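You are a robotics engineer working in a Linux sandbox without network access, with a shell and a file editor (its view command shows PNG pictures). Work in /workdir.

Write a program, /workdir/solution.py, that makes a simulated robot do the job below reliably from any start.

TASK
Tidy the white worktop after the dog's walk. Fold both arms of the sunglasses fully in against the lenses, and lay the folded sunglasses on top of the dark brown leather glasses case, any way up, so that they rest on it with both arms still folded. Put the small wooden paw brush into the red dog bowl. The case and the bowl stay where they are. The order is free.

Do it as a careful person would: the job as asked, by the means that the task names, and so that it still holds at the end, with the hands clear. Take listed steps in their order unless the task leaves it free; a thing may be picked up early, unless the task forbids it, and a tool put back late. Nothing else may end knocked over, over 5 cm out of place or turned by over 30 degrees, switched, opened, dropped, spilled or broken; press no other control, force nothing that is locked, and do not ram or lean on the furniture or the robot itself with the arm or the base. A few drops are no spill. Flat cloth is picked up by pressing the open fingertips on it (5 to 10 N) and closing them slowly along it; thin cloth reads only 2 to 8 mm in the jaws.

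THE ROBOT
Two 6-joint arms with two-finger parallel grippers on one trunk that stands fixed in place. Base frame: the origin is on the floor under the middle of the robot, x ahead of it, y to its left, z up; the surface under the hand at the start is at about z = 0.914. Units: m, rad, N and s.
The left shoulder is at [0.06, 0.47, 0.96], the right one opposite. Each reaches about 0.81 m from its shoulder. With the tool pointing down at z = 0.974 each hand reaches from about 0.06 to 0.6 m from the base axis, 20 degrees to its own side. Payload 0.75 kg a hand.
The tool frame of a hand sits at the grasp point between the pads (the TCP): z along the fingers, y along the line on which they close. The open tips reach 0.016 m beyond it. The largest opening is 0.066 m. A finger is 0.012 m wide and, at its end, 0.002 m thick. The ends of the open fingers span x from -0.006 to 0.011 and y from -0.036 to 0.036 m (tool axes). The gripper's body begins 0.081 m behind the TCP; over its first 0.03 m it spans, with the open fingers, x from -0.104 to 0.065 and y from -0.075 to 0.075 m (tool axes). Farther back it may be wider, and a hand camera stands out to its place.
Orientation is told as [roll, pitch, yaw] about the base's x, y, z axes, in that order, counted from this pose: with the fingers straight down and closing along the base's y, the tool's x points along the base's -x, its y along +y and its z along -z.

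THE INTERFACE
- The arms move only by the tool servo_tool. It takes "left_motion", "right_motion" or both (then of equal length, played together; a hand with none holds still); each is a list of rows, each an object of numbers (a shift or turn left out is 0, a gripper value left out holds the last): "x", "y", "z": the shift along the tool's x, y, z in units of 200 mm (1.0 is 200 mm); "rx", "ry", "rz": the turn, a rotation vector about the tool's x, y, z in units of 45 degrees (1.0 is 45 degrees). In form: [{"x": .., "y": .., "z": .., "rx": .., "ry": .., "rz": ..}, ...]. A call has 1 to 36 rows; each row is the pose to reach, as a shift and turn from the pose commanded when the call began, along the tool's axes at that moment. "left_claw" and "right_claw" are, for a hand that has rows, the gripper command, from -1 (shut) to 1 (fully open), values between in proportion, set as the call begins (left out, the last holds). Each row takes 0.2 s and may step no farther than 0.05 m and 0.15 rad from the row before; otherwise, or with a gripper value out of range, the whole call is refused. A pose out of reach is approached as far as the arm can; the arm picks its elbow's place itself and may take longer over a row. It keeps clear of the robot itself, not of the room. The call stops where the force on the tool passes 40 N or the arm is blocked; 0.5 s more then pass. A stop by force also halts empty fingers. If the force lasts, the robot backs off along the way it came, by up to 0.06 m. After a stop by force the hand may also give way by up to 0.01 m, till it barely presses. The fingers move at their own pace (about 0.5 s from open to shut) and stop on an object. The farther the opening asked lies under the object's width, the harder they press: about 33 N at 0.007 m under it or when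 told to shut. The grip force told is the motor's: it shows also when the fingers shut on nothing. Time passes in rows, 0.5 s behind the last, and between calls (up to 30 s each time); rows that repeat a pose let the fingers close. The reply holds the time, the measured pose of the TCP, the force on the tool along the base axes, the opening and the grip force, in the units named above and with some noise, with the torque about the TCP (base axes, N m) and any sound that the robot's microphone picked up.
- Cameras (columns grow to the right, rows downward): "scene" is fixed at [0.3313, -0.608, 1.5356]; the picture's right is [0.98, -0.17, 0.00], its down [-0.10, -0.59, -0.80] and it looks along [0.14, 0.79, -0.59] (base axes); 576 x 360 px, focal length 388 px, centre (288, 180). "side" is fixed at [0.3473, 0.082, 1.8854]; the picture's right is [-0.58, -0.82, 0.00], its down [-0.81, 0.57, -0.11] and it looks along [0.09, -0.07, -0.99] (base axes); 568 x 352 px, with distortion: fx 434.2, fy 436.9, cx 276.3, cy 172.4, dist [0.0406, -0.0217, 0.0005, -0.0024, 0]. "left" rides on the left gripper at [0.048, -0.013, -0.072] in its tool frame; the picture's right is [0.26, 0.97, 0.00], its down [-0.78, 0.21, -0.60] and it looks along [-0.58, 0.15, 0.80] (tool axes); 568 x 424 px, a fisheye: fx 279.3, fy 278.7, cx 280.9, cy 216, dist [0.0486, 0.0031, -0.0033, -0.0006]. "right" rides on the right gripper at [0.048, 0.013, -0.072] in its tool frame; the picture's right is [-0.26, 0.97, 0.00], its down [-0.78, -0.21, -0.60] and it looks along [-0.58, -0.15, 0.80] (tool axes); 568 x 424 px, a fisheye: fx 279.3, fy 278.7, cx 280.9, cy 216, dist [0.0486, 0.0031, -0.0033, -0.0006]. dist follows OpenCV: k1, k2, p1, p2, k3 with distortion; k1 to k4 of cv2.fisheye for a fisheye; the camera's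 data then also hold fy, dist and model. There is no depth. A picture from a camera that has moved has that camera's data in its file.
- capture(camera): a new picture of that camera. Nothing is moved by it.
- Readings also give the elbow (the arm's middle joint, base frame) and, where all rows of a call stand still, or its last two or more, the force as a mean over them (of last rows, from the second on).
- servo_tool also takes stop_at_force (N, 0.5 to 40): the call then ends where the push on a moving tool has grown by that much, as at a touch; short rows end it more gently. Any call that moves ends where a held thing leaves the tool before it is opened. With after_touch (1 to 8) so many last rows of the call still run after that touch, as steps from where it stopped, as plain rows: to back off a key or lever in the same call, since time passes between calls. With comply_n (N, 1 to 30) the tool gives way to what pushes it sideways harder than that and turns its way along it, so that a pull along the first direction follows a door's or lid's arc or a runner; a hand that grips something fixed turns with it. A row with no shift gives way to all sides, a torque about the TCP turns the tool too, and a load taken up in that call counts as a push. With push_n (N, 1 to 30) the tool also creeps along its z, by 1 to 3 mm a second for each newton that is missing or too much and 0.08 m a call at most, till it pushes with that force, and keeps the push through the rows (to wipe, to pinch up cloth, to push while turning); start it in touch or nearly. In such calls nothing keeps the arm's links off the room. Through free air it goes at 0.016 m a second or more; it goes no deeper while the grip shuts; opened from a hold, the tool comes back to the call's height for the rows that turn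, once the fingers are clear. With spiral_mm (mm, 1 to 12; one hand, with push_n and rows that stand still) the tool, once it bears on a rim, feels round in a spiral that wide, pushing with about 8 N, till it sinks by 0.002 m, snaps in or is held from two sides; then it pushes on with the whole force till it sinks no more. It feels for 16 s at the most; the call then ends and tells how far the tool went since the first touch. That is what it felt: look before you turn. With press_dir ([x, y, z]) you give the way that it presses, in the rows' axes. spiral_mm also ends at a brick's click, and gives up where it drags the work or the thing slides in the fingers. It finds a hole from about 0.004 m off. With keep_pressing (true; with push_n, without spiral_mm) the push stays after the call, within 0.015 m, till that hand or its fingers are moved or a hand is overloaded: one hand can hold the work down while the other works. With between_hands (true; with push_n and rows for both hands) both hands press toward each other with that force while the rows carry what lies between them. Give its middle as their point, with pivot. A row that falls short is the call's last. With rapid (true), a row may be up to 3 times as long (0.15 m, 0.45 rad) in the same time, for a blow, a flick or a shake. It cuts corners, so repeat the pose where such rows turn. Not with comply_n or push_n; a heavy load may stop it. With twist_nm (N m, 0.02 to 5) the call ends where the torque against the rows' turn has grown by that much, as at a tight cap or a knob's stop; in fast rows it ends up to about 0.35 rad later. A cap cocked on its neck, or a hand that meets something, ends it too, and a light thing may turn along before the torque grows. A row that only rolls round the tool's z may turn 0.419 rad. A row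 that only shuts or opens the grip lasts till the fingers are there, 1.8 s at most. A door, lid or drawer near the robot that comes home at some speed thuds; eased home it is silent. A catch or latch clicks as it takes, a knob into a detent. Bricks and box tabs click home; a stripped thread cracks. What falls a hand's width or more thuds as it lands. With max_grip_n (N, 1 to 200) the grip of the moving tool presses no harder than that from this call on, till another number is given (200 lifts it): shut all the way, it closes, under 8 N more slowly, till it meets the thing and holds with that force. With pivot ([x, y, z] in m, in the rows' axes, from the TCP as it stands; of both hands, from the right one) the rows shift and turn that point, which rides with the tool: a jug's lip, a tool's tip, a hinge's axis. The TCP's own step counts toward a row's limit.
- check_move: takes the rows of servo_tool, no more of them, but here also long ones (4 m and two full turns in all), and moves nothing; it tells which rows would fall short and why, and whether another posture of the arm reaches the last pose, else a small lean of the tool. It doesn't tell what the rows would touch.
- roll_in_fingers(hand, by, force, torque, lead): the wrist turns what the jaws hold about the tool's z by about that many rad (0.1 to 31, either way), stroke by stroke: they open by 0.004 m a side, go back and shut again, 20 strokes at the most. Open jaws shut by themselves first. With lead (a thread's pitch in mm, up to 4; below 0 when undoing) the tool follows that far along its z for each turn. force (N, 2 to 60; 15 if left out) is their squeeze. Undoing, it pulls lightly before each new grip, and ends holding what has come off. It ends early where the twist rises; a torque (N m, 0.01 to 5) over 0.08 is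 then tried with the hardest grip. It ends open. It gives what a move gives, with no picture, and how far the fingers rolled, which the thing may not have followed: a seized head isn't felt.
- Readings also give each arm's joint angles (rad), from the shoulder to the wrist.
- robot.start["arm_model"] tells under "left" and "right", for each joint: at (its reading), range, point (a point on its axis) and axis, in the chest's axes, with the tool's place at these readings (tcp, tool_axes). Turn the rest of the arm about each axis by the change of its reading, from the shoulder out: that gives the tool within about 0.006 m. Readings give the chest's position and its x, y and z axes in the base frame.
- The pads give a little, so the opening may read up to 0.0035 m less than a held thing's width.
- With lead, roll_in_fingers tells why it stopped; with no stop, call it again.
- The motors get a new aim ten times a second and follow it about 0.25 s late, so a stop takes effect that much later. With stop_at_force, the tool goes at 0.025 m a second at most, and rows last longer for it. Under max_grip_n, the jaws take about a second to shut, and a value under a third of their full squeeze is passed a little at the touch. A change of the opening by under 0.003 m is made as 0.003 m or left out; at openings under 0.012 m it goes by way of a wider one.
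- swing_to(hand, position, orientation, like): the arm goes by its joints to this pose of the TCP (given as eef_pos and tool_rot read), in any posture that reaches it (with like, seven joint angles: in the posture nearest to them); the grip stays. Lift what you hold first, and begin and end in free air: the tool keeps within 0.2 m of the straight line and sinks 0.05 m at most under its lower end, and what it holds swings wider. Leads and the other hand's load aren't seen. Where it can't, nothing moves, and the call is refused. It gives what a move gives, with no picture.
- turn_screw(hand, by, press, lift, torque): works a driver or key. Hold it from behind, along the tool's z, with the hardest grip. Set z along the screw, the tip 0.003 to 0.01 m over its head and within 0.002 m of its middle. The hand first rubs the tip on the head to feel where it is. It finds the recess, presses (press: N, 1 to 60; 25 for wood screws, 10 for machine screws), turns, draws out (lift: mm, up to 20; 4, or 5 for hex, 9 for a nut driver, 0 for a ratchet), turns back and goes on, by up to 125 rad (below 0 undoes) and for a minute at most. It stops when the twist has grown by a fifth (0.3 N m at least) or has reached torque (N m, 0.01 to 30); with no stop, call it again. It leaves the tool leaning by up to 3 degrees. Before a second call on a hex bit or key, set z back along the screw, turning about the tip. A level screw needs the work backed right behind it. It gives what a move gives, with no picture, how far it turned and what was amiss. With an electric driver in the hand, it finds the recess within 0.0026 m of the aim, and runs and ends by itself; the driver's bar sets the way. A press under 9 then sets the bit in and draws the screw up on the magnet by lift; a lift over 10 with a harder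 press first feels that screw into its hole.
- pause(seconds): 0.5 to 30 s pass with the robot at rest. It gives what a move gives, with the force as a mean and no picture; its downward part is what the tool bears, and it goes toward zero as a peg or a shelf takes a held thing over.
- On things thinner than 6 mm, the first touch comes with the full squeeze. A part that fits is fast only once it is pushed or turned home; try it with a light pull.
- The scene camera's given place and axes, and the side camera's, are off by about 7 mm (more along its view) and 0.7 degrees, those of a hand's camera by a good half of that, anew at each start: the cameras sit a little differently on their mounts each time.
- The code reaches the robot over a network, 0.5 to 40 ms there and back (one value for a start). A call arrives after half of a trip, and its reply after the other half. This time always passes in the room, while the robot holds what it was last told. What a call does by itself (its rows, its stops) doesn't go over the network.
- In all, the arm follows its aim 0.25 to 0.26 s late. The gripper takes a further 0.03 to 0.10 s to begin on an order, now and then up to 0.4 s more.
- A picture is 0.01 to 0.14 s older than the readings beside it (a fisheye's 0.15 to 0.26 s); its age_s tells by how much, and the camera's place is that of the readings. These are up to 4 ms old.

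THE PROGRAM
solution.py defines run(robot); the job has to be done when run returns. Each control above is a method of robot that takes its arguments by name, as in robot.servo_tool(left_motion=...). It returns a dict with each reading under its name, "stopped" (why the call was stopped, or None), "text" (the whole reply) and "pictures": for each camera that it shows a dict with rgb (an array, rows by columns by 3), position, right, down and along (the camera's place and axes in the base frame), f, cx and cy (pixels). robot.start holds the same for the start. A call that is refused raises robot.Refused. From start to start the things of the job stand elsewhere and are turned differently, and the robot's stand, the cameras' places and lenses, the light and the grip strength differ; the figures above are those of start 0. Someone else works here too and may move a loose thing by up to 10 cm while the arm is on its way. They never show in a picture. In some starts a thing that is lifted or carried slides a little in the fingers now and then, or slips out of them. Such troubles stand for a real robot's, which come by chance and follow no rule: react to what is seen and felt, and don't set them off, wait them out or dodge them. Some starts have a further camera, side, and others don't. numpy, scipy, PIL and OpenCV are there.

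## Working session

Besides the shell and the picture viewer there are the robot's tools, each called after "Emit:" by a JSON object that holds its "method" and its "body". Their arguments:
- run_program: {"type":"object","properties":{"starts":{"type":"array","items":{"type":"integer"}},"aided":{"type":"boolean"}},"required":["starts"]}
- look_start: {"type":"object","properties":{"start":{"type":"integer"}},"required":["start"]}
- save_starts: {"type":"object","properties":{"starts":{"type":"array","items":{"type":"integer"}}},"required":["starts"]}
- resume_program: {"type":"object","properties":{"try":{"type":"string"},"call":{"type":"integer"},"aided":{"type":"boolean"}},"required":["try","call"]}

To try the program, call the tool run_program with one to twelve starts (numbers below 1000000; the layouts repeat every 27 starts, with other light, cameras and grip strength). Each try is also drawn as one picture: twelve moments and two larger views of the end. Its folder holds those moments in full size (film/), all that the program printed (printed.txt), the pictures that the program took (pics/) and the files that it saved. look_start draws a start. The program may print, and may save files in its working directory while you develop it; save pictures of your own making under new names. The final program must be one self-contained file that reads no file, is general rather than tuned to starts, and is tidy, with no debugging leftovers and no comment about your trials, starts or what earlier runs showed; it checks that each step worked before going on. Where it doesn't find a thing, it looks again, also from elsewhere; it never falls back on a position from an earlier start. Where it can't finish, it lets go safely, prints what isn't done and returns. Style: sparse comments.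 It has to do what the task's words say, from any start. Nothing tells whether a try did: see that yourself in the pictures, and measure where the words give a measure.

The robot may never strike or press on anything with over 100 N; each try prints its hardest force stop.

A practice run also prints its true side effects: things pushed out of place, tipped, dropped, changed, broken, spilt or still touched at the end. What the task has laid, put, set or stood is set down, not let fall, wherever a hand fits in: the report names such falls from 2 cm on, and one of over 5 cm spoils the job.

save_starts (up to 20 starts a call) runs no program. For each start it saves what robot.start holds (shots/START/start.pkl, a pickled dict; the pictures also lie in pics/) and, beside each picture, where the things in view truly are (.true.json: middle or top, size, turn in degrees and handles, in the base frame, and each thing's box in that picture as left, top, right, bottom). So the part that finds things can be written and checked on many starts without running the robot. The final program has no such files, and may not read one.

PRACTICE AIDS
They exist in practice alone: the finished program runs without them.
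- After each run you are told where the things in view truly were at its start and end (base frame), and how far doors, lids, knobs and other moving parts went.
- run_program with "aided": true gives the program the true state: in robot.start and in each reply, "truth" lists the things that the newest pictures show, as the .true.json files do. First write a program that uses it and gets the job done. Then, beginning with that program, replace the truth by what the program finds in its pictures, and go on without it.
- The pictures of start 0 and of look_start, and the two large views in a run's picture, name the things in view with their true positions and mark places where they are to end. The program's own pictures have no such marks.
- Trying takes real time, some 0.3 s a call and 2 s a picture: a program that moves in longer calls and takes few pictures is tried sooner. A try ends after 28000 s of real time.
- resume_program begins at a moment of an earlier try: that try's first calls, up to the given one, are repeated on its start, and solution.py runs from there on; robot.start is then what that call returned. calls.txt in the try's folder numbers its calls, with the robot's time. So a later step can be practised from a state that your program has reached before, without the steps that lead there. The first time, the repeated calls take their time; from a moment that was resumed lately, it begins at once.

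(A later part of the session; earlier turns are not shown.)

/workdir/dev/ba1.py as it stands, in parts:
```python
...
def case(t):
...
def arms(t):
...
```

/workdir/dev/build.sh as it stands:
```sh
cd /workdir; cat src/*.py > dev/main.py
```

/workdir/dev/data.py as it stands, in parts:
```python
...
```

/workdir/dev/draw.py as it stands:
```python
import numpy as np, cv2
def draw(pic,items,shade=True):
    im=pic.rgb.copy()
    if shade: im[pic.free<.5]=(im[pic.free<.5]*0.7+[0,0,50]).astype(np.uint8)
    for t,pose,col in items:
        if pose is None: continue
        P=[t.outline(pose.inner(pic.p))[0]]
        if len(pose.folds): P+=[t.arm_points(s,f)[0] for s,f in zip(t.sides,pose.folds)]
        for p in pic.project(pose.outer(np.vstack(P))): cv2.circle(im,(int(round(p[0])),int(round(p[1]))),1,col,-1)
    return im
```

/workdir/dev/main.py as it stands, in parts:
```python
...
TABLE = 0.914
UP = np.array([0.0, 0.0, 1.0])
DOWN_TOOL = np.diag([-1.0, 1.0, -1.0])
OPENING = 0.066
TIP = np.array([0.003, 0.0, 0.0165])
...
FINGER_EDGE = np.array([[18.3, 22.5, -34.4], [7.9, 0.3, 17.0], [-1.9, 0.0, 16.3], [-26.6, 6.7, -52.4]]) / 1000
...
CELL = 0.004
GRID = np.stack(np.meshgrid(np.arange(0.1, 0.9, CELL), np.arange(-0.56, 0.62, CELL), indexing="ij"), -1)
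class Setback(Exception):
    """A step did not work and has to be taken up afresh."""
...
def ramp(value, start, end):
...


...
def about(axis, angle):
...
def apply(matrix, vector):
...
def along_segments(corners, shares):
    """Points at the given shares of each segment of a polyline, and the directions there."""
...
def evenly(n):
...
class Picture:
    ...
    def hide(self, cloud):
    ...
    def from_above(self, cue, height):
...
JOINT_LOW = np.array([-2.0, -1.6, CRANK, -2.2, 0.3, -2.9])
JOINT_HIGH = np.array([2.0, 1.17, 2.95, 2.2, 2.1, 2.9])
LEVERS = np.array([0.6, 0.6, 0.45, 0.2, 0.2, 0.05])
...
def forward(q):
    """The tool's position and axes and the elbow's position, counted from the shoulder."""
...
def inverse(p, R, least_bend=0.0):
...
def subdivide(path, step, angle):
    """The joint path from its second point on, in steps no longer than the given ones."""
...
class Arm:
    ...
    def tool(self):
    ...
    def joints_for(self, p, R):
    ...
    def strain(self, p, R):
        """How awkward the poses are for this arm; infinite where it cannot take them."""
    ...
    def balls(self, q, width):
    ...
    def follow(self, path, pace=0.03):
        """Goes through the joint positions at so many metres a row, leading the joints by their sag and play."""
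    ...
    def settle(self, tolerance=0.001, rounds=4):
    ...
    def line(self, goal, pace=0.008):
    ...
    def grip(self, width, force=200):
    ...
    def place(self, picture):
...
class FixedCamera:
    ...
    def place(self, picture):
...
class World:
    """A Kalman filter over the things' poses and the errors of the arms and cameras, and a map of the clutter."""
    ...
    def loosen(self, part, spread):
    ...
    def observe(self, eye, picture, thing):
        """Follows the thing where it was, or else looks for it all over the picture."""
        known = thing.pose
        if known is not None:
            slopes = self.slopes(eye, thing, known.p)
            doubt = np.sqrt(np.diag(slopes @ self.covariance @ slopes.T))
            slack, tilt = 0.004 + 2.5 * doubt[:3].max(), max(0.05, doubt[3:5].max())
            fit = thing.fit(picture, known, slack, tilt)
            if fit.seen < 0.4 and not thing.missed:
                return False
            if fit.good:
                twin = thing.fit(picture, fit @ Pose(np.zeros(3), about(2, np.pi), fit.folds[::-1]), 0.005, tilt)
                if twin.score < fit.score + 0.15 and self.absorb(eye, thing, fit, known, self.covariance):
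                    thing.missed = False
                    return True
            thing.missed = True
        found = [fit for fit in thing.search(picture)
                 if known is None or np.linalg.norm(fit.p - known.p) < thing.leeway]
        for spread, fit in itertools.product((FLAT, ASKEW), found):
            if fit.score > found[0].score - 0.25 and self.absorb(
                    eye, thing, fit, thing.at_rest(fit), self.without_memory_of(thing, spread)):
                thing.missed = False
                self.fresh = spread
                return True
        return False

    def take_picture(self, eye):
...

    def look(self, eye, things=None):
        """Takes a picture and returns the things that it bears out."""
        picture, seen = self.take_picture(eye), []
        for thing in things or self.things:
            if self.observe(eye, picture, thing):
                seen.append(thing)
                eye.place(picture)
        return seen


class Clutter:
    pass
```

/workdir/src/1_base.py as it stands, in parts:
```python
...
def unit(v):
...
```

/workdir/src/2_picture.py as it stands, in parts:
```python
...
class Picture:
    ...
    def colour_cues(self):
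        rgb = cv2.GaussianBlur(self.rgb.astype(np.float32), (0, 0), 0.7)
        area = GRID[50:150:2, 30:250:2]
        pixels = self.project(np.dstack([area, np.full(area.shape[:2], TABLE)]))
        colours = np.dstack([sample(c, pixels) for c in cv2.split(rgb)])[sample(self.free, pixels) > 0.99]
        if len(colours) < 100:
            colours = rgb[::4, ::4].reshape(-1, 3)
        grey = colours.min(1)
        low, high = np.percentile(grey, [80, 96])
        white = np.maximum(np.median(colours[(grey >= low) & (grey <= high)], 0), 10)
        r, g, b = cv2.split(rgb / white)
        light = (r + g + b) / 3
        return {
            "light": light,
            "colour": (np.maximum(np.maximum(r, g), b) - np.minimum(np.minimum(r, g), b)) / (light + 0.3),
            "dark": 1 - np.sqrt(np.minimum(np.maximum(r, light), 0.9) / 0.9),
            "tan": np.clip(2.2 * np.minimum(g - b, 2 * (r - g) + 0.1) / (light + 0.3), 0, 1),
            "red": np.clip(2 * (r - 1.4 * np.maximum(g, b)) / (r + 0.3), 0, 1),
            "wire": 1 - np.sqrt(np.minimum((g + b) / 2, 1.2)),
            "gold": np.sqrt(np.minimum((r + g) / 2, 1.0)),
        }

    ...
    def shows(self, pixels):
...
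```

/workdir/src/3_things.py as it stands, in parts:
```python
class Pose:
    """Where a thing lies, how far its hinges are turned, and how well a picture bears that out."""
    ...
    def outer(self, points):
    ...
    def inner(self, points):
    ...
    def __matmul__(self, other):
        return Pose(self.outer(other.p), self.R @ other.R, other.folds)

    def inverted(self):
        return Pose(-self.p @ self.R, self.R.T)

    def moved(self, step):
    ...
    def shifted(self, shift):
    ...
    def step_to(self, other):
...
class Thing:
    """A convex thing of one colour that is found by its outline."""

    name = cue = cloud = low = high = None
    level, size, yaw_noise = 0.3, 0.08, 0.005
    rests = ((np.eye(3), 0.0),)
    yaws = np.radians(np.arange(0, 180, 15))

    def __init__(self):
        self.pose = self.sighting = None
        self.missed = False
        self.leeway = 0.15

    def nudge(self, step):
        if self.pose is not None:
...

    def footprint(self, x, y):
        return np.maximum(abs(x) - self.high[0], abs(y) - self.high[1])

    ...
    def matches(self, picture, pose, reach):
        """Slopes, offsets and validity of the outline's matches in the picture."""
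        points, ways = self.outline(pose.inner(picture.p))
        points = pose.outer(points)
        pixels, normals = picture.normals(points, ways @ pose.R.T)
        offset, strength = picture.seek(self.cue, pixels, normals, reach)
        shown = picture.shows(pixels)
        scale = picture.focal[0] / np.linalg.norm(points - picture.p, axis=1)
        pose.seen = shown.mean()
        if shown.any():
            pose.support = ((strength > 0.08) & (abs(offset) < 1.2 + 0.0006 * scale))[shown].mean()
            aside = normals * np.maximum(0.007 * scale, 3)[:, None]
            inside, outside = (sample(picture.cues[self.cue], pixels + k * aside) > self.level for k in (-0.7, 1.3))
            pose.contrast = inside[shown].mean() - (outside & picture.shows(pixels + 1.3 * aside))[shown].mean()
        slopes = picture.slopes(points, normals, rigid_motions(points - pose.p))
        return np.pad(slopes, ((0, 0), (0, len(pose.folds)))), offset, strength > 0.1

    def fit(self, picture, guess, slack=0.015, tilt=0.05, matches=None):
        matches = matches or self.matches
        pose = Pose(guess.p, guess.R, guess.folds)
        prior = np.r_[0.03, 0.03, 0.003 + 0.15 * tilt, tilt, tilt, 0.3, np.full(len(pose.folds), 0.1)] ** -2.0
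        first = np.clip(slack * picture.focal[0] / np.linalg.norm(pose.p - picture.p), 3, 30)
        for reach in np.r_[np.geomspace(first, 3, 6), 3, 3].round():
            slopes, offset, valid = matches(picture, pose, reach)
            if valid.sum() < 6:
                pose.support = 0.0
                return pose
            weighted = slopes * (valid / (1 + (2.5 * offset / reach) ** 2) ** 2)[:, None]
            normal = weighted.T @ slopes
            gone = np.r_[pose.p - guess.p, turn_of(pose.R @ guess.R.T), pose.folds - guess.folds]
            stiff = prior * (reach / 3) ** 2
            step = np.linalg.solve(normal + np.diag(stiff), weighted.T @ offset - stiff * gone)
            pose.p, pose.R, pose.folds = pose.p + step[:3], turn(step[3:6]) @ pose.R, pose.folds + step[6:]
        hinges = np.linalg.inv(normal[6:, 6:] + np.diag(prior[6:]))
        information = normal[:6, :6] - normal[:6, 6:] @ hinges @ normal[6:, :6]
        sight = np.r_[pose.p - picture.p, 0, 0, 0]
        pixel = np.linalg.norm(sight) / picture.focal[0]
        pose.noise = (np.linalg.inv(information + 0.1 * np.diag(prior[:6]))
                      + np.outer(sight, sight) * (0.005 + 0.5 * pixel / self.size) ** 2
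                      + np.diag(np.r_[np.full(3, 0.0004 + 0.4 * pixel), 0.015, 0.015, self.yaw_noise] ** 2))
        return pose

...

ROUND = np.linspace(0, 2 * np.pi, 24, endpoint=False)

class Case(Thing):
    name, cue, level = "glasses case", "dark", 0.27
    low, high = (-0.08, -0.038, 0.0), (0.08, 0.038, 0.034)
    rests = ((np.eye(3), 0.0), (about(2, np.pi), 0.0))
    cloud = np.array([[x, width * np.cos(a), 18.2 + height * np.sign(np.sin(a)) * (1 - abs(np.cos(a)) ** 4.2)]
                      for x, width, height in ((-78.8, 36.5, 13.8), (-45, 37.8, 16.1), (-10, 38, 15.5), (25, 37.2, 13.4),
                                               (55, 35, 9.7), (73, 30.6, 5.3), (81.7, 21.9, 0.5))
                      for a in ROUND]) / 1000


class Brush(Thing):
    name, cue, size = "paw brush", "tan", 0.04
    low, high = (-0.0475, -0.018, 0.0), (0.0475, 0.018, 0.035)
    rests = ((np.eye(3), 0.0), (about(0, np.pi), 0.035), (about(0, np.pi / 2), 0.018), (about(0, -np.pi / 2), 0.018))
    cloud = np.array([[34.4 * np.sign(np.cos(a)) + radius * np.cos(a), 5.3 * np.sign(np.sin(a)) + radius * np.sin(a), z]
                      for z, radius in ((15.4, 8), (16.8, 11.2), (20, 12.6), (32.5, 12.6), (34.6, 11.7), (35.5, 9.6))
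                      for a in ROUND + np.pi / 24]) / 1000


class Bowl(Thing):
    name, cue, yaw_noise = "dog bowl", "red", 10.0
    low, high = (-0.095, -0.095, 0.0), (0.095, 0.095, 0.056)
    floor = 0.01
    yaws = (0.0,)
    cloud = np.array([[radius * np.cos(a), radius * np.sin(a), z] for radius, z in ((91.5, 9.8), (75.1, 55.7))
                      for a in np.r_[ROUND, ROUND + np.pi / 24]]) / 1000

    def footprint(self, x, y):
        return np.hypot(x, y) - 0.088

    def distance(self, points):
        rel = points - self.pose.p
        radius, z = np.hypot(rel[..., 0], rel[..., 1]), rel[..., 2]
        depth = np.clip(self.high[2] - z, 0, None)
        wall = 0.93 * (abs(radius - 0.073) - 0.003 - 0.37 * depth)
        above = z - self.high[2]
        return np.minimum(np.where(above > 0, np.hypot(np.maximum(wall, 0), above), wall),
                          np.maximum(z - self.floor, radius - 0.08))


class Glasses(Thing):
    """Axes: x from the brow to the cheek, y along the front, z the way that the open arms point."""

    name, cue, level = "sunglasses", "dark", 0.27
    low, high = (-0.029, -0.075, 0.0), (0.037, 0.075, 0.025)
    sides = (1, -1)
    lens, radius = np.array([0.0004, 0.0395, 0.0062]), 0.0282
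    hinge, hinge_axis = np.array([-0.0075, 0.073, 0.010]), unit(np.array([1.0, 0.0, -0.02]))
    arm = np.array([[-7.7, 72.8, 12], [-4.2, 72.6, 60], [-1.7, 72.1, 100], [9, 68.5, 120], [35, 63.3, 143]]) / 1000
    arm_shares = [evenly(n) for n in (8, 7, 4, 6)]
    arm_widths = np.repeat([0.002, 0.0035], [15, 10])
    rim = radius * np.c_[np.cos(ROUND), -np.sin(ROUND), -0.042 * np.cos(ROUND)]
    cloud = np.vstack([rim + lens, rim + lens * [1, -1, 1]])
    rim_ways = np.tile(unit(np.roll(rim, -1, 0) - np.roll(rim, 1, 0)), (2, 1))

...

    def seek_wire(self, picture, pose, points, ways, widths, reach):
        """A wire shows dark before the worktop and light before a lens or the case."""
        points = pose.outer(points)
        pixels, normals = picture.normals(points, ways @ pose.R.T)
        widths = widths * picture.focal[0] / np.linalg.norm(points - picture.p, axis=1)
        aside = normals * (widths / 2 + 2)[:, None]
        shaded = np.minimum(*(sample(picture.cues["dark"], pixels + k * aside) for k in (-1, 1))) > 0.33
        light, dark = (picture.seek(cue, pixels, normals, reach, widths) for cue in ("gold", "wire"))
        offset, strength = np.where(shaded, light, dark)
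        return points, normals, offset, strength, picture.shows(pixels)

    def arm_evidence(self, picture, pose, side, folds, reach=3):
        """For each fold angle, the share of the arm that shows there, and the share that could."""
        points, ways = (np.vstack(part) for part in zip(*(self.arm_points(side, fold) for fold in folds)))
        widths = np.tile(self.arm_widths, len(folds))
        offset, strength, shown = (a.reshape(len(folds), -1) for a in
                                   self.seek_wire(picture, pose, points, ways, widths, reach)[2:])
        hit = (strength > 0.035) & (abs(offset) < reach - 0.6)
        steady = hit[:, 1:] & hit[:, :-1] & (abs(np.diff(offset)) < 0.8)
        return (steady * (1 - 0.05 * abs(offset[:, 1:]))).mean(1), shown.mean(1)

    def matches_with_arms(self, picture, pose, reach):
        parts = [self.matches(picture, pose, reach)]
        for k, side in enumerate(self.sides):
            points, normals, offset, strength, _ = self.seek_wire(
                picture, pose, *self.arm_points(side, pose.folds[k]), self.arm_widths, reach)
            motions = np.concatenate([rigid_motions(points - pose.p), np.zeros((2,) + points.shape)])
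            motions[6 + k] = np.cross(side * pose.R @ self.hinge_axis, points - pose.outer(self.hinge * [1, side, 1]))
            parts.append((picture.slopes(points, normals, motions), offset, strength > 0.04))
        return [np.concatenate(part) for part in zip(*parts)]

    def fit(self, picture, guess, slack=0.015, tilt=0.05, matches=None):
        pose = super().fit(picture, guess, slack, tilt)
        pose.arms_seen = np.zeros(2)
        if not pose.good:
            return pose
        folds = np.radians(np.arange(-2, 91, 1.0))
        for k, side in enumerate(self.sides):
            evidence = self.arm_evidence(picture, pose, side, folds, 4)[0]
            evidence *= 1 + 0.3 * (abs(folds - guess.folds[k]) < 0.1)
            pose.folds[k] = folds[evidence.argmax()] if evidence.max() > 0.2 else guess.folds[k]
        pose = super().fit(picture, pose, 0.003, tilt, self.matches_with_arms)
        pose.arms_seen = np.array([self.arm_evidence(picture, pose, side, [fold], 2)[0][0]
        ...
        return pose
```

View /workdir/dev/a.png

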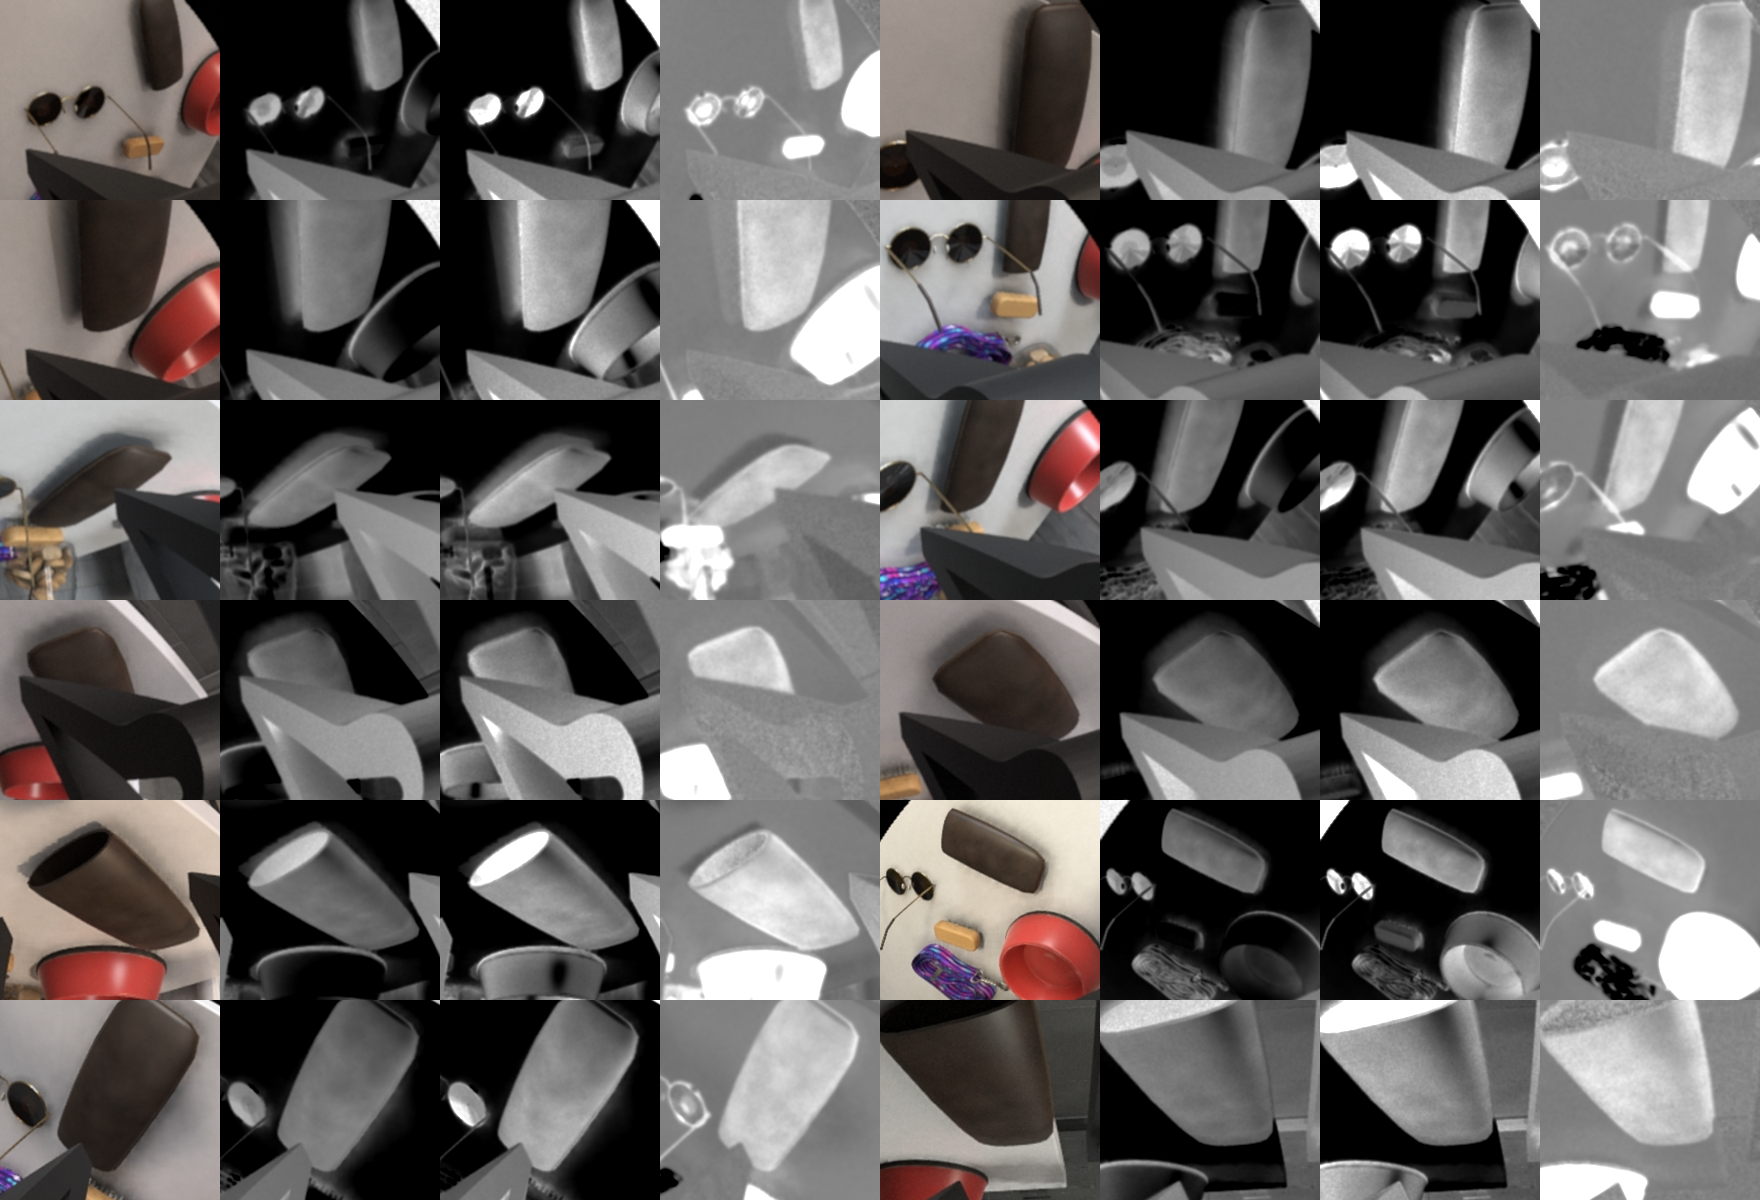

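```bash
cd /workdir && python - <<'E'
p='/workdir/src/2_picture.py'; s=open(p).read()
s=s.replace('''        return {
            "light": light,''','''        dark = 1 - np.sqrt(np.minimum(np.maximum(r, light), 0.9) / 0.9)
        warmth = (r - b) / (light + 0.1)
        return {
            "light": light,''')
s=s.replace('''            "dark": 1 - np.sqrt(np.minimum(np.maximum(r, light), 0.9) / 0.9),
''','''            "dark": dark,
            "brown": np.minimum(0.5 * dark + 2 * np.minimum(warmth, 0.22), 2.5 * dark) * np.clip(3.5 - 5 * warmth, 0, 1),
''')
open(p,'w').write(s)
p='/workdir/src/3_things.py'; s=open(p).read()
s=s.replace('''    name, cue, level = "glasses case", "dark", 0.27''','''    name, cue, level = "glasses case", "brown", 0.35''')
s=s.replace("level, size, yaw_noise = 0.3, 0.08, 0.005","level, size, roughness, yaw_noise = 0.3, 0.08, 0.0007, 0.005")
s=s.replace("1.2 + 0.0006 * scale","1.2 + self.roughness * scale")
s=s.replace('''name, cue, yaw_noise = "dog bowl", "red", 10.0''','''name, cue, roughness, yaw_noise = "dog bowl", "red", 0.002, 10.0''')
s=s.replace("np.full(3, 0.0004 + 0.4 * pixel)","np.full(3, 0.6 * self.roughness + 0.4 * pixel)")
a=s.index("        folds = np.radians(np.arange(-2, 91, 1.0))")
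s=s[:a]+'''        eye = pose.inner(picture.p)
        readable = np.linalg.norm(eye) < 0.32 and abs(unit(eye)[0]) > 0.35
        if readable:
            folds = np.radians(np.arange(-2, 91, 1.0))
            for k, side in enumerate(self.sides):
                evidence = self.arm_evidence(picture, pose, side, folds, 4)
                evidence *= 1 + 0.3 * (abs(folds - guess.folds[k]) < 0.1)
                pose.folds[k] = folds[evidence.argmax()] if evidence.max() > 0.3 else guess.folds[k]
        pose = super().fit(picture, pose, 0.003, tilt, self.matches_with_arms)
        evidence = np.array([self.arm_evidence(picture, pose, side, [fold], 2)[0]
                             for side, fold in zip(self.sides, pose.folds)])
        pose.wires, pose.arms_seen = evidence.mean(), evidence * readable
        pose.folds = np.where(pose.arms_seen > 0.3, pose.folds, guess.folds)
        return pose
'''
s=s.replace('''        """For each fold angle, the share of the arm that shows there, and the share that could."""''','''        """For each fold angle, the share of the arm that shows there."""''')
s=s.replace('''        offset, strength, shown = (a.reshape(len(folds), -1) for a in
                                   self.seek_wire(picture, pose, points, ways, widths, reach)[2:])''','''        found = self.seek_wire(picture, pose, points, ways, widths, reach)[2:]
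        offset, strength = np.reshape(found, (2, len(folds), -1))''')
s=s.replace(".mean(1), shown.mean(1)",".mean(1)")
s=s.replace("return points, normals, offset, strength, picture.shows(pixels)","return points, normals, offset, strength")
s=s.replace("points, normals, offset, strength, _ = self.seek_wire(","points, normals, offset, strength = self.seek_wire(")
open(p,'w').write(s)
E
sh dev/build.sh; (python dev/t_world.py 0 5 8 10 19 24 | grep -v " [01] s" | cut -c1-250) & python dev/t_search.py 0 40; wait
```

```text
0 32 left ('dog bowl', 'FLAT', array([0.544, 0.194, 0.914]), array([0., 0., 1.]))
0 40 left ('dog bowl', 'missed')
0 46 left ('dog bowl', 'FLAT', array([0.544, 0.194, 0.914]), array([0., 0., 1.]))
time 7.276489019393921 [array([-2.,  1.]), array([1., 2.]), array([-0.,  1.]), array([0., 2.])]
right [ 2. -5. -0. 11. -7. 11.] [ 0.4 -1.4  0.7]
left [-9.  4. -5. 47. 20. -7.] [-0.3 -1.5  1.2]
5 39 left ('sunglasses', 'missed')
5 46 left ('dog bowl', 'FLAT', array([0.481, 0.181, 0.914]), array([0., 0., 1.]))
time 6.1734864711761475 [array([-0., -2.]), array([-0., -3.]), array([-1., -2.]), array([-0., -3.])]
right [ 10.  -3.   4. -29. -30.  23.] [-4.9 -1.7  2.1]
left [  6.  -3.   7. -34.  11.   1.] [5.5 1.3 2.6]
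8 2 right ('dog bowl', 'FLAT', array([0.479, 0.082, 0.914]), array([-0., -0.,  1.]))
8 34 left ('glasses case', 'ASKEW', array([ 0.294, -0.065,  0.894]), array([-0.  , -0.03,  1.  ]))
8 35 left ('glasses case', 'FLAT', array([ 0.3  , -0.058,  0.914]), array([-0.,  0.,  1.]))
time 7.531917095184326 [array([0., 5.]), array([3., 5.]), array([1., 4.]), array([1., 6.])]
right [ -8.  -4.   0.  44. -44.  -6.] [-5.8 -0.2  1.1]
left [  6.  -1.  -4.   0.  40. -29.] [5.  3.8 2. ]
10 2 right ('dog bowl', 'missed')
10 45 left ('sunglasses', 'missed')
time 7.505942106246948 [array([-4.,  3.]), array([-4.,  3.]), array([-4.,  3.]), array([-4.,  3.])]
right [ -6.  -7.   2.  39.  40. -18.] [ 6.6 -2.4 -0.1]
left [ 13.  -4.  -1. -42.   1.  58.] [-5.   6.2  0.4]
19 35 left ('sunglasses', 'FLAT', array([ 0.399, -0.208,  0.914]), array([ 0., -0.,  1.]))
19 36 left ('sunglasses', 'FLAT', array([ 0.427, -0.218,  0.914]), array([0., 0., 1.]))
time 6.6569907665252686 [array([-0.,  2.]), array([-1.,  1.]), array([-1.,  1.]), array([-1.,  0.])]
right [ 16.   5.   2. -48.   8. -20.] [1.9 2.4 2.8]
left [-18.   6.   1.  50. -12. -44.] [-1.3 -0.2  3.4]
24 50 left ('folds', array([ 0., 70.]), array([0.21, 0.33]))
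24 51 left ('sunglasses', 'FLAT', array([0.437, 0.028, 0.914]), array([ 0.01, -0.01,  1.  ]))
time 7.117034673690796 [array([-2.,  3.]), array([25., 15.]), array([-2.,  2.]), array([-1.,  2.])]
right [ 10.   0.   1. -24.  25. -19.] [3.8 1.9 2.1]
left [-13.   1.   2.  37.   6.  -4.] [0.3 1.3 1.7]
sunglasses 264 [1.  3.  6.8]
paw brush 229 [0.5 1.7 3.7]
dog bowl 153 [0.6 1.8 4.8]
glasses case 198 [ 0.7  2.8 10.3]
24 side Glasses [0.42 0.02 0.9 ] -180 [1.   1.   1.   0.67] [0. 0.]
25 side Glasses [ 0.41 -0.03  0.9 ] 180 [1.   1.   1.   0.43] [0. 0.]
{('scene', 'Glasses'): [39, 1, 0], ('scene', 'Case'): [39, 1, 0], ('scene', 'Brush'): [40, 0, 0], ('scene', 'Bowl'): [37, 3, 0], ('side', 'Glasses'): [38, 0, 2], ('side', 'Case'): [36, 4, 0], ('side', 'Brush'): [40, 0, 0], ('side', 'Bowl'): [37, 3, 0]} 50.17665910720825
```

```bash
cd /workdir && python - <<'E'
p='/workdir/src/3_things.py'; s=open(p).read()
s=s.replace('''        return Pose(self.outer(other.p), self.R @ other.R, other.folds)

    def inverted(self):
        return Pose(-self.p @ self.R, self.R.T)
''','''        return Pose(self.p + apply(self.R, other.p), self.R @ other.R, other.folds)

    def __getitem__(self, index):
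        return Pose(self.p[index], self.R[index], self.folds)

    def inverted(self):
        back = self.R.swapaxes(-1, -2)
        return Pose(-apply(back, self.p), back)
''')
s=s.replace('''    def footprint(self, x, y):
        return np.maximum(abs(x)''','''    def upright(self, pose):
        """Axes at the place to grip: x along the thing, z as nearly up as its faces allow."""
        up = max((pose.R @ rest[2] for rest, _ in self.rests), key=lambda axis: axis[2])
        length = pose.R[:, np.argmax(self.high)]
        return Pose(pose.outer(self.handle), np.c_[length, np.cross(up, length), up])

    def grasps(self, pose):
        """Tool poses that take the thing across its length, and what speaks against each."""
        flip, lean, roll, skew, shift = np.array(list(itertools.product((0, np.pi), LEANS, *self.grasp_leeway))).T
        R = about(2, flip + skew) @ about(0, roll) @ about(1, -lean) @ DOWN_TOOL
        p = np.outer(shift, [1, 0, 0]) + apply(R, self.bite * UP - TIP)
        cost = (lean / 0.9) ** 4 + 0.3 * lean ** 2 + (roll / 0.3) ** 2 + (skew / 0.35) ** 2 + (shift / 0.035) ** 2
        return self.upright(pose) @ Pose(p, R), cost

    def footprint(self, x, y):
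        return np.maximum(abs(x)''')
s=s.replace('''ROUND = np.linspace''','''LEANS = np.arange(-0.15, 0.95, 0.15)
ROUND = np.linspace''')
s=s.replace('''    low, high = (-0.0475, -0.018, 0.0), (0.0475, 0.018, 0.035)
''','''    low, high = (-0.0475, -0.018, 0.0), (0.0475, 0.018, 0.035)
    handle, bite, opening, release, force = (0.0, 0.0, 0.025), 0.011, 0.064, 0.05, 200
    grasp_leeway = np.linspace(-0.26, 0.26, 5), np.linspace(-0.3, 0.3, 5), np.linspace(-0.026, 0.026, 5)
''')
s=s.replace('''    sides = (1, -1)
''','''    handle, bite, opening, release, force = (-0.003, 0.0, 0.016), 0.006, 0.036, 0.03, 12
    grasp_leeway = (0.0,), (0.0,), (0.0,)
    sides = (1, -1)
''')
open(p,'w').write(s)

p='/workdir/src/5_world.py'; s=open(p).read()
s=s.replace('''        if known is not None:
            slopes =''','''        if known is not None:
            if unit(picture.p - known.p)[2] < 0.4:
                return False
            slopes =''')
s=s.replace('''                 if known is None or np.linalg.norm(fit.p - known.p) < thing.leeway]''','''                 if fit.seen > 0.6 and (known is None or np.linalg.norm(fit.p - known.p) < thing.leeway)]''')
s=s[:s.index("    def look(self")]+'''    def look(self, eye, things=None):
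        """Takes a picture and returns the things that it bears out."""
        self.picture, seen = self.take_picture(eye), []
        for thing in self.things if things is None else things:
            if self.observe(eye, self.picture, thing):
                seen.append(thing)
                eye.place(self.picture)
        return seen

    def distance(self, points, ignoring=()):
        return np.min([self.clutter.distance(points)] + [
            thing.distance(points) for thing in self.things if thing.pose is not None and thing not in ignoring], 0)

    def clearance(self, arm, q, width, ignoring=()):
        centres, radii = arm.balls(q, width)
        over_table = centres[..., 2] - TABLE + np.where(radii < 0.01, 0.01, 0)
        return (np.minimum(self.distance(centres, ignoring), over_table) - radii).min(-1)

    def awkwardness(self, arm, poses, width, ignoring=(), room=0.012):
        cost = arm.strain(poses.p, poses.R)
        possible = np.isfinite(cost)
        clearance = self.clearance(arm, arm.joints_for(poses.p[possible], poses.R[possible]), width, ignoring)
        cost[possible] += crowding(clearance, room)
        return cost


def crowding(clearance, room):
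    return np.where(clearance > -0.002, 2 * ramp(clearance, room, 0) ** 2, np.inf)


class Clutter:
    """Where the worktop is bare and where other things stand: coloured ones count as low, large tan ones as tall."""

    def __init__(self):
        self.bare = np.zeros(GRID.shape[:2], bool)
        self.votes = np.zeros((2,) + self.bare.shape)
        self.gaps = np.ones(self.votes.shape)

    def chart(self, picture, things):
        (light, shown), (colour, _) = (picture.from_above(cue, 0.0) for cue in ("light", "colour"))
        self.bare |= shown & (light > 0.62) & (colour < 0.12)
        for thing in things:
            if thing.pose is not None:
                picture.hide(thing.pose.outer(thing.cloud))
        for k, (cue, height, size) in enumerate((("colour", 0.015, 3), ("tan", 0.045, 11))):
            value, shown = picture.from_above(cue, height)
            filled = cv2.morphologyEx(np.uint8(shown & (value > 0.27)), cv2.MORPH_CLOSE, np.ones((5, 5)))
            self.votes[k] += shown * np.where(filled, 1, -1)
            taken = cv2.morphologyEx(np.uint8(self.votes[k] > 0), cv2.MORPH_OPEN, np.ones((size, size)))
            self.gaps[k] = np.minimum(cv2.distanceTransform(1 - taken, cv2.DIST_L2, 5) * CELL, 1)

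    @staticmethod
    def cells(points):
        cells = np.clip(np.round((points[..., :2] - GRID[0, 0]) / CELL), 0, np.subtract(GRID.shape[:2], 1))
        return tuple(np.moveaxis(cells.astype(int), -1, 0))

    def distance(self, points):
        low, tall = (gaps[self.cells(points)] for gaps in self.gaps)
        height = points[..., 2] - TABLE
        return np.minimum(np.maximum(low + 0.007, height - 0.027), np.maximum(tall - 0.02, height - 0.25))
'''
open(p,'w').write(s)
E
cat > src/6_job.py <<'E'


def backed_off(pose, gap):
    return pose.shifted(-gap * pose.R[..., 2])


def cheapest(options):
    cost, *choice = min(options, key=lambda option: option[0])
    if not np.isfinite(cost):
        raise Setback("no hand can get at it")
    return choice


class Job:
    def __init__(self, robot):
        self.world = World(robot)
        self.arms = self.world.arms

    def travel(self, arm, goal, load=None):
        """Takes the arm to the joint position by the lowest way that is clear."""
        for other in self.arms:
            if other is not arm and goal is not arm.home:
                self.park(other)
        ends = np.array([arm.q, goal])
        p, R, _ = forward(ends)
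        routes = []
        for lift, back in itertools.product((0, 0.02, 0.04, 0.07, 0.1, 0.14, 0.2), (0, 1)):
            way = unit(UP - 3 * back * R[..., 2])
            rise = np.maximum(p[:, 2].min() + lift - p[:, 2], 0)
            raised = inverse(p + way * (rise / way[:, 2])[:, None], R, 0.28)
            path = subdivide([ends[0], *raised.clip(JOINT_LOW, JOINT_HIGH + 0.05), ends[1]], 0.012, 0.06)
            clearance = self.world.clearance(arm, np.vstack([ends, path]), arm.width, [load])
            if load:
                at, turned, _ = forward(np.vstack([ends, path]))
                points = arm.tool.inner(load.pose.outer(load.hull)) @ turned.swapaxes(1, 2) + (at + arm.shoulder)[:, None]
                gaps = np.minimum(self.world.distance(points, [load]), points[..., 2] - TABLE)
                clearance = np.minimum(clearance, gaps.min(1) + 0.012)
            lack = max(min(0.025, *clearance[:2] - 0.003) - clearance.min(), 0)
            routes.append((20 * lack + lift if lack < 0.02 else np.inf, raised))
            if lack == 0:
                break
        arm.follow([*cheapest(routes)[0].clip(JOINT_LOW, JOINT_HIGH + 0.05), goal], 0.015 if load else 0.03)

    def go_to(self, arm, pose, load=None):
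        self.travel(arm, arm.joints_for(pose.p, pose.R), load)

    def park(self, arm):
        if (abs(arm.q - arm.home) * LEVERS).max() > 0.04:
            self.travel(arm, arm.home)

    def viewpoints(self, arm, point, distance, facing=None):
        heading, lean, farther = np.array(list(itertools.product(
            np.arange(-1.6, 1.7, 0.2), np.arange(0.1, 0.85, 0.1), (0, 0.03, 0.06, 0.1)))).T
        R = about(2, heading) @ about(1, -lean) @ DOWN_TOOL
        poses = Pose(point - (distance + farther)[:, None] * R[..., 2], R)
        cost = self.world.awkwardness(arm, poses, OPENING, room=0.04) + 2 * (lean - 0.3) ** 2 + 8 * farther
        if facing is not None:
            cost += 10 * ramp(abs(np.cos(heading - facing)) * np.sin(lean + 0.25), 0.6, 0) ** 2 * 5
        return poses, cost

    def inspect(self, thing, arms, tries=3):
        """Has a hand camera look at the thing, if need be from several sides."""
        world, used = self.world, []
        for _ in range(tries):
            options = []
            for arm in arms:
                poses, cost = self.viewpoints(arm, thing.pose.p, thing.viewing_distance,
                                              thing.pose.yaw if thing is world.glasses else None)
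                cost += sum(5 * ramp(np.linalg.norm(poses.p - p, axis=1), 0.05, 0) for p in used)
                options.append((cost.min(), arm, poses[cost.argmin()]))
            arm, pose = cheapest(options)
            used.append(pose.p)
            self.go_to(arm, pose)
            if arm.width < 0.06:
                arm.grip(OPENING)
            if thing in world.look(arm):
                return
        raise Setback(f"the {thing.name} cannot be seen")

    def confirm(self, arm, thing):
        before = thing.pose
        if thing not in self.world.look(arm):
            raise Setback(f"the {thing.name} cannot be seen")
        if np.linalg.norm(before.step_to(thing.pose) * [1, 1, 1, 0.07, 0.07, 0.07]) > 0.012:
            raise Setback(f"the {thing.name} moved")

    def survey(self):
        world = self.world
        for arm in self.arms:
            self.park(arm)
        pictures = []
        for camera in world.cameras:
            world.look(camera)
            pictures.append(world.picture)
        world.clutter = Clutter()
        for picture in pictures:
            world.clutter.chart(picture, world.things)

    def fold(self, k):
        world, glasses = self.world, self.world.glasses
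        options = []
        for heading, lean, roll in itertools.product(np.arange(-0.8, 0.9, 0.2), (0.5, 0.65, 0.8), (-0.25, 0, 0.25)):
            sweep = glasses.sweep(k, about(0, roll) @ about(2, heading) @ about(1, -lean) @ DOWN_TOOL)
            poses = glasses.pose @ sweep
            for arm in self.arms:
                cost = world.awkwardness(arm, poses, 0.0, [glasses]).max()
                centres, radii = arm.balls(arm.joints_for(poses.p, poses.R), 0.0)
                cost += crowding((glasses.distance(centres, [-glasses.sides[k]]) - radii)[:, radii > 0.008].min(), 0.012)
                options.append((cost + heading ** 2 + 3 * (lean - 0.75) ** 2 + 3 * roll ** 2, arm, sweep))
        arm, sweep = cheapest(options)
        if not arm.finger_views:
            self.inspect(glasses, [arm])
        arm.grip(0.0)
        self.go_to(arm, glasses.pose @ sweep[0])
        self.confirm(arm, glasses)
        poses = glasses.pose @ sweep
        arm.follow(arm.joints_for(poses.p, poses.R), 0.007)
        arm.settle(rounds=1)
        glasses.pose.folds[k] = glasses.stop(k)
        world.loosen(glasses, [0.005, 0.005, 0.001, 0.03, 0.05, 0.06])
        arm.line(backed_off(poses[-1], 0.015).shifted(0.03 * UP))
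        self.inspect(glasses, [arm])

    def pick(self, arm, thing, grasp):
        self.go_to(arm, backed_off(thing.pose @ grasp, 0.07))
        arm.grip(thing.opening)
        self.confirm(arm, thing)
        arm.line(backed_off(thing.pose @ grasp, 0.03))
        arm.settle()
        self.confirm(arm, thing)
        arm.line(thing.pose @ grasp, 0.005)
        arm.settle()
        arm.grip(0.0, thing.force)
E
python - <<'E'
p='/workdir/src/3_things.py'; s=open(p).read()
s=s.replace('''    def seek_wire(self''','''    def stop(self, k):
        """The angle at which the arm meets the lens, or the other arm if that is folded."""
        return np.radians(82 if self.pose.folds[1 - k] > max(1.3, self.pose.folds[k]) else 87)

    def sweep(self, k, R):
        """Poses of the tool, turned by R, in which the shut fingers push the arm round its hinge to its stop."""
        side, start = self.sides[k], self.pose.folds[k] - 0.3
        angles = np.linspace(start, self.stop(k) + 0.02, 2 + int((1.5 - start) / 0.075))
        along, out = np.moveaxis((about(0, side * angles) * [1, side, 1])[..., [2, 1]], -1, 0)
        edges = along_segments(FINGER_EDGE, [evenly(60)] * 3)[0]
        edges = (np.vstack([edges, edges * [1, -1, 1]]) - TIP) @ R.T + [0.008, 0, 0]
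        touching = edges[abs(edges[:, 0]) < 0.001]
        depth = out @ touching.T
        touch = touching[depth.argmin(1)] * [0, 1, 1]
        middle = touching.mean(0) * [0, 1, 1]
        wire = self.hinge * [1, side, 1] + [0.0045, 0, 0] + 0.075 * along
        tip = wire + [0.008, 0, 0] - middle + out * (0.001 - ((touch - middle) * out).sum(1))[:, None]
        return Pose(tip - R @ TIP, np.broadcast_to(R, (len(tip), 3, 3)))

    def seek_wire(self''')
s=s.replace('''        self.leeway = 0.15
''','''        self.leeway = 0.15
        self.hull = np.array(list(itertools.product(*np.linspace(self.low, self.high, 4).T)))
''')
s=s.replace('''    rests = ((np.eye(3), 0.0),)
''','''    viewing_distance = 0.1
    rests = ((np.eye(3), 0.0),)
''')
s=s.replace('''    floor = 0.01
''','''    floor, viewing_distance = 0.01, 0.16
''')
open(p,'w').write(s)
E
sh dev/build.sh
cat > dev/hook.py <<'E'
import sys, os, time, pickle, traceback
import numpy as np, cv2
import main as M
from draw import draw
NAMES={'sunglasses':'pair of sunglasses','glasses case':'leather glasses case','paw brush':'paw brush','dog bowl':'dog food bowl'}
class Spy:
    def __init__(s,r):
        s.r=r;s.start=r.start;s.Refused=r.Refused;s.log=[('start',{},r.start)];s.T={};s.n=0;s.t=0;s.note(r.start)
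    def note(s,r):
        for t in r.get('truth',[]) or []: s.T[t['name']]=t
        s.t=r.get('time_s',s.t)
    def __getattr__(s,n):
        def f(**k):
            r=getattr(s.r,n)(**k);s.log.append((n,k,r));s.note(r);s.n+=1
            extra={a:b for a,b in r.items() if a not in s.start and a not in('truth','taken')}
            if r.get('stopped') or extra: print('   !!',s.n,r.get('stopped'),extra)
            return r
        return f
    def state(s):
        T=s.T;g=T.get('pair of sunglasses',{})
        return ' '.join(f"{n[0]}{T[n]['now']}" for n in('left sunglasses arm','right sunglasses arm') if n in T)+f" G {g.get('centre')} {g.get('yaw')} {g.get('tilt')}"
SPY=[None]
def wrap(cls,name,after=None,before=None):
    f=getattr(cls,name)
    def g(self,*a,**k):
        if before: before(self,*a,**k)
        r=f(self,*a,**k)
        if after: after(self,r,*a,**k)
        return r
    setattr(cls,name,g)
def desc(t):
    p=t.pose
    return f"{t.name[:5]} {(p.p*1e3).round().astype(int)} y{np.degrees(p.yaw):.0f} t{np.degrees(np.arccos(np.clip(p.R[2,2],-1,1))):.0f}"+(f" f{np.degrees(p.folds).round()} {t.sighting.arms_seen.round(2)}" if len(p.folds) else '')
def looked(w,seen,eye,*a,**k):
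    n=SPY[0].n
    print(f'  {n} look',eye.name,'|',' | '.join(desc(t) if t in (w.glasses,w.brush) else t.name[-4:] for t in seen),'| missed',[t.name for t in w.things if t.missed])
    im=draw(w.picture,[(t,t.pose,(0,255,0) if t in seen else (255,0,255)) for t in w.things],False)
    cv2.imwrite(f'v{n:03d}_{eye.name}.jpg',im[...,::-1])
def lag(a):
    return ((M.forward(a.read)[0]-M.forward(a.aim)[0])*1e3).round(1)
def install(verbose=True):
    if getattr(M,'hooked',0): return
    M.hooked=1
    wrap(M.World,'look',looked)
    if verbose:
        wrap(M.Arm,'follow',lambda a,r,*x,**k:print(f'  {SPY[0].n} follow',a.name,(a.tool.p*1e3).round(),'lag',lag(a),'t',SPY[0].t))
        wrap(M.Arm,'settle',lambda a,r,*x,**k:print(f'  {SPY[0].n} settle',lag(a),a.reply[a.name+'_contact_force']))
    wrap(M.Arm,'grip',lambda a,r,*x,**k:print(f'  {SPY[0].n} grip',x,a.width,a.reply[a.name+'_grip_force']))
def session(robot,body,verbose=True):
    install(verbose);spy=SPY[0]=Spy(robot);t=time.time()
    try: body(spy)
    except Exception: print(traceback.format_exc())
    pickle.dump(spy.log,open('log.pkl','wb'));print('calls',spy.n,'sim',spy.t,'real',round(time.time()-t))
E
cat > solution.py <<'E'
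import sys
sys.path.insert(0,'/workdir/dev')
from hook import *
from main import *
def body(r):
    j=Job(r);w=j.world;g=w.glasses
    j.survey()
    j.inspect(g,j.arms[:1]);print(r.state())
    for k in(1,0):
        j.fold(k);print(r.state())
    j.inspect(w.case,j.arms[:1])
    a=j.arms[0];G,c=g.grasps(g.pose);c=c+w.awkwardness(a,G,g.opening,[g]);print(c.round(2))
    grasp=g.pose.inverted()@G[c.argmin()]
    j.pick(a,g,grasp);w.look(a,[]);print(r.state())
    held=a.tool.inverted()@g.pose
    a.line(a.tool.shifted(0.05*UP));g.pose=a.tool@held;w.look(a,[]);w.look(w.cameras[0],[]);print(r.state())
    T=w.case.pose@Pose([[-.008,0,.0325]]*2,about(1,.04)@about(2,np.array([1,-1])*np.pi/2))@held.inverted()
    c=w.awkwardness(a,T,g.release,[g,w.case]);print(c)
    if np.isfinite(c.min()):
        T=T[c.argmin()];j.go_to(a,T.shifted(.02*UP),g);a.settle();g.pose=a.tool@held;w.look(a,[]);print(r.state())
        a.line(T,.004);a.settle();g.pose=a.tool@held;w.look(a,[]);print(r.state())
        a.grip(g.release);a.line(backed_off(T,.06));w.look(a,[]);print(r.state())
        P,c=j.viewpoints(a,g.pose.p,.08,g.pose.yaw);j.go_to(a,P[c.argmin()]);a.grip(OPENING);w.look(a)
        j.survey();print(r.state())
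def run(robot): session(robot,body)
E
```

```text
(no output)
```

Emit:
{"method": "run_program", "body": {"starts": [8], "aided": true}}

```text
start 8: the program ran to its end; ended at 104 s after 66 calls; force stops 0; side effects: none; picture: runs/008_start8/film.png
truly, at the start (base frame, m): left sunglasses arm middle [0.412, -0.149, 0.997], turned to 0.0 degrees (shut 0.0, open 87.0); right sunglasses arm middle [0.42, -0.29, 0.997], turned to 0.0 degrees (shut 0.0, open 87.0); pair of sunglasses middle [0.413, -0.22, 0.917], turned -87.0 degrees; leather glasses case middle [0.299, -0.062, 0.93], turned -109.0 degrees; paw brush middle [0.495, -0.099, 0.931], turned -47.0 degrees; dog food bowl middle [0.486, 0.095, 0.941], turned -87.0 degrees; velvet hanger middle [0.657, 0.446, 1.25], turned -177.0 degrees; velvet hanger middle [0.649, 0.572, 1.25], turned -177.0 degrees; dotted dog lead middle [0.62, -0.15, 0.93], its own corners [[0.578, -0.074, 0.915], [0.627, -0.196, 0.915], [0.626, -0.195, 0.945], [0.579, -0.074, 0.945]], 19% lying open; lead loop clamp middle [0.629, -0.195, 0.931], turned 67.0 degrees; jar clasp middle [0.638, -0.011, 1.08], turned to 0.0 degrees (shut 0.0, open 75.0); snap hook middle [0.592, -0.035, 0.931], turned -119.0 degrees
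truly, at the end (base frame, m): left sunglasses arm middle [0.322, -0.057, 0.958], turned to 59.8 degrees (shut 0.0, open 87.0); right sunglasses arm middle [0.32, -0.066, 0.925], turned to 87.0 degrees (shut 0.0, open 87.0); pair of sunglasses middle [0.319, -0.066, 0.917], turned -99.0 degrees; leather glasses case middle [0.255, -0.041, 0.93], turned -99.0 degrees; paw brush middle [0.495, -0.099, 0.931], turned -47.0 degrees; dog food bowl middle [0.486, 0.095, 0.941], turned -87.0 degrees; crate bolt middle [0.27, -0.358, 0.641], slid to 0.0 (shut 0.0, open 0.043); right drawer middle [0.523, -0.615, 0.741], slid to 0.0 (shut 0.0, open 0.42); velvet hanger middle [0.657, 0.446, 1.25], turned -177.0 degrees; velvet hanger middle [0.649, 0.572, 1.25], turned -177.0 degrees
truly, parts that move: left sunglasses arm turns from 0 (shut) to 87 (open) degrees: 0 at the start, 0 to 82 on the way, 59.8 at the end; right sunglasses arm turns from 0 (shut) to 87 (open) degrees: 0 at the start, 0 to 87 on the way, 87 at the end; jar clasp turns from 0 (shut) to 75 (open) degrees: 0 at the start, 0 to 0 on the way, 0 at the end; crate bolt slides from 0 (shut) to 43 (open) mm: 0 at the start, 0 to 0 on the way, 0 at the end; right drawer slides from 0 (shut) to 420 (open) mm: 0 at the start, 0 to 0 on the way, 0 at the end; left drawer slides from 0 (shut) to 420 (open) mm: 0 at the start, 0 to 0 on the way, 0 at the end
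tool's z of": [3.142, -2.793]}
   !! 50 None {"right joints allow a turn about the tool's z of": [3.142, -2.793]}
   !! 51 None {"right joints allow a turn about the tool's z of": [3.142, -2.793]}
  51 settle [-0.1  0.3  0.3] [0.7, 3.4, -4.2]
  52 look right |  | missed []
l51.9 r87.0 G [0.326, -0.061, 0.938] -96.0 117
   !! 53 None {'left_mean force': [7.63, 1.08, 6.88], 'right_mean force': [2.78, 4.28, 6.59], "right joints allow a turn about the tool's z of": [3.142, -2.793]}
  53 follow right [305. -47. 969.] lag [ 0.9 -0.2 -2.1] t 83.5
   !! 54 None {"right joints allow a turn about the tool's z of": [3.142, -2.793]}
   !! 55 None {"right joints allow a turn about the tool's z of": [3.142, -2.793]}
   !! 56 None {"right joints allow a turn about the tool's z of": [3.142, -2.793]}
  56 settle [-0.7  0.5  0.3] [0.3, 2.3, -5.4]
  57 look right |  | missed []
l63.1 r87.0 G [0.32, -0.062, 0.931] -98.0 118
   !! 58 None {'left_mean force': [7.58, 0.84, 6.8], 'right_mean force': [2.8, 6.05, 2.97], "right joints allow a turn about the tool's z of": [3.142, -2.793]}
  58 grip (0.03,) 0.0299 0.1
   !! 59 None {'left_mean force': [7.47, 1.14, 7.0], 'right_mean force': [-6.96, -11.22, -9.07], "right joints allow a turn about the tool's z of": [3.142, -2.793]}
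  59 follow right [ 303.  -49. 1031.] lag [ 0.1 -0.7 -0.3] t 91.2
  60 look right |  | missed []
l59.8 r87.0 G [0.319, -0.066, 0.917] -99.0 89
   !! 61 None {'left_mean force': [7.54, 0.9, 6.71], 'right_mean force': [1.87, 2.95, 5.45], "right joints allow a turn about the tool's z of": [1.396, -4.712]}
  61 follow right [ 279.  -36. 1025.] lag [2.2 0.7 4.3] t 96.1
   !! 62 None {'left_mean force': [7.39, 1.03, 6.58], 'right_mean force': [0.94, 1.6, 4.77], "right joints allow a turn about the tool's z of": [1.396, -4.712]}
  62 grip (0.066,) 0.066 0.1
  63 look right | sungl [325 -61 914] y-10 t1 f[62. 87.] [0.86 0.58] | paw b [499 -93 914] y134 t0 | missed ['glasses case']
   !! 64 None {'left_mean force': [7.47, 0.87, 7.02], 'right_mean force': [7.34, 1.83, 7.67], "right joints allow a turn about the tool's z of": [2.967, -2.967]}
  64 follow right [ 248. -467. 1031.] lag [0.6 0.9 0.7] t 103.9
  65 look scene | bowl | sungl [324 -60 914] y-9 t1 f[62. 87.] [0. 0.] | case | paw b [499 -92 914] y134 t0 | missed []
  66 look side | bowl | sungl [324 -60 914] y-9 t1 f[62. 87.] [0. 0.] | paw b [499 -92 914] y133 t0 | missed ['glasses case']
l59.8 r87.0 G [0.319, -0.066, 0.917] -99.0 89
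calls 66 sim 103.9 real 112
```

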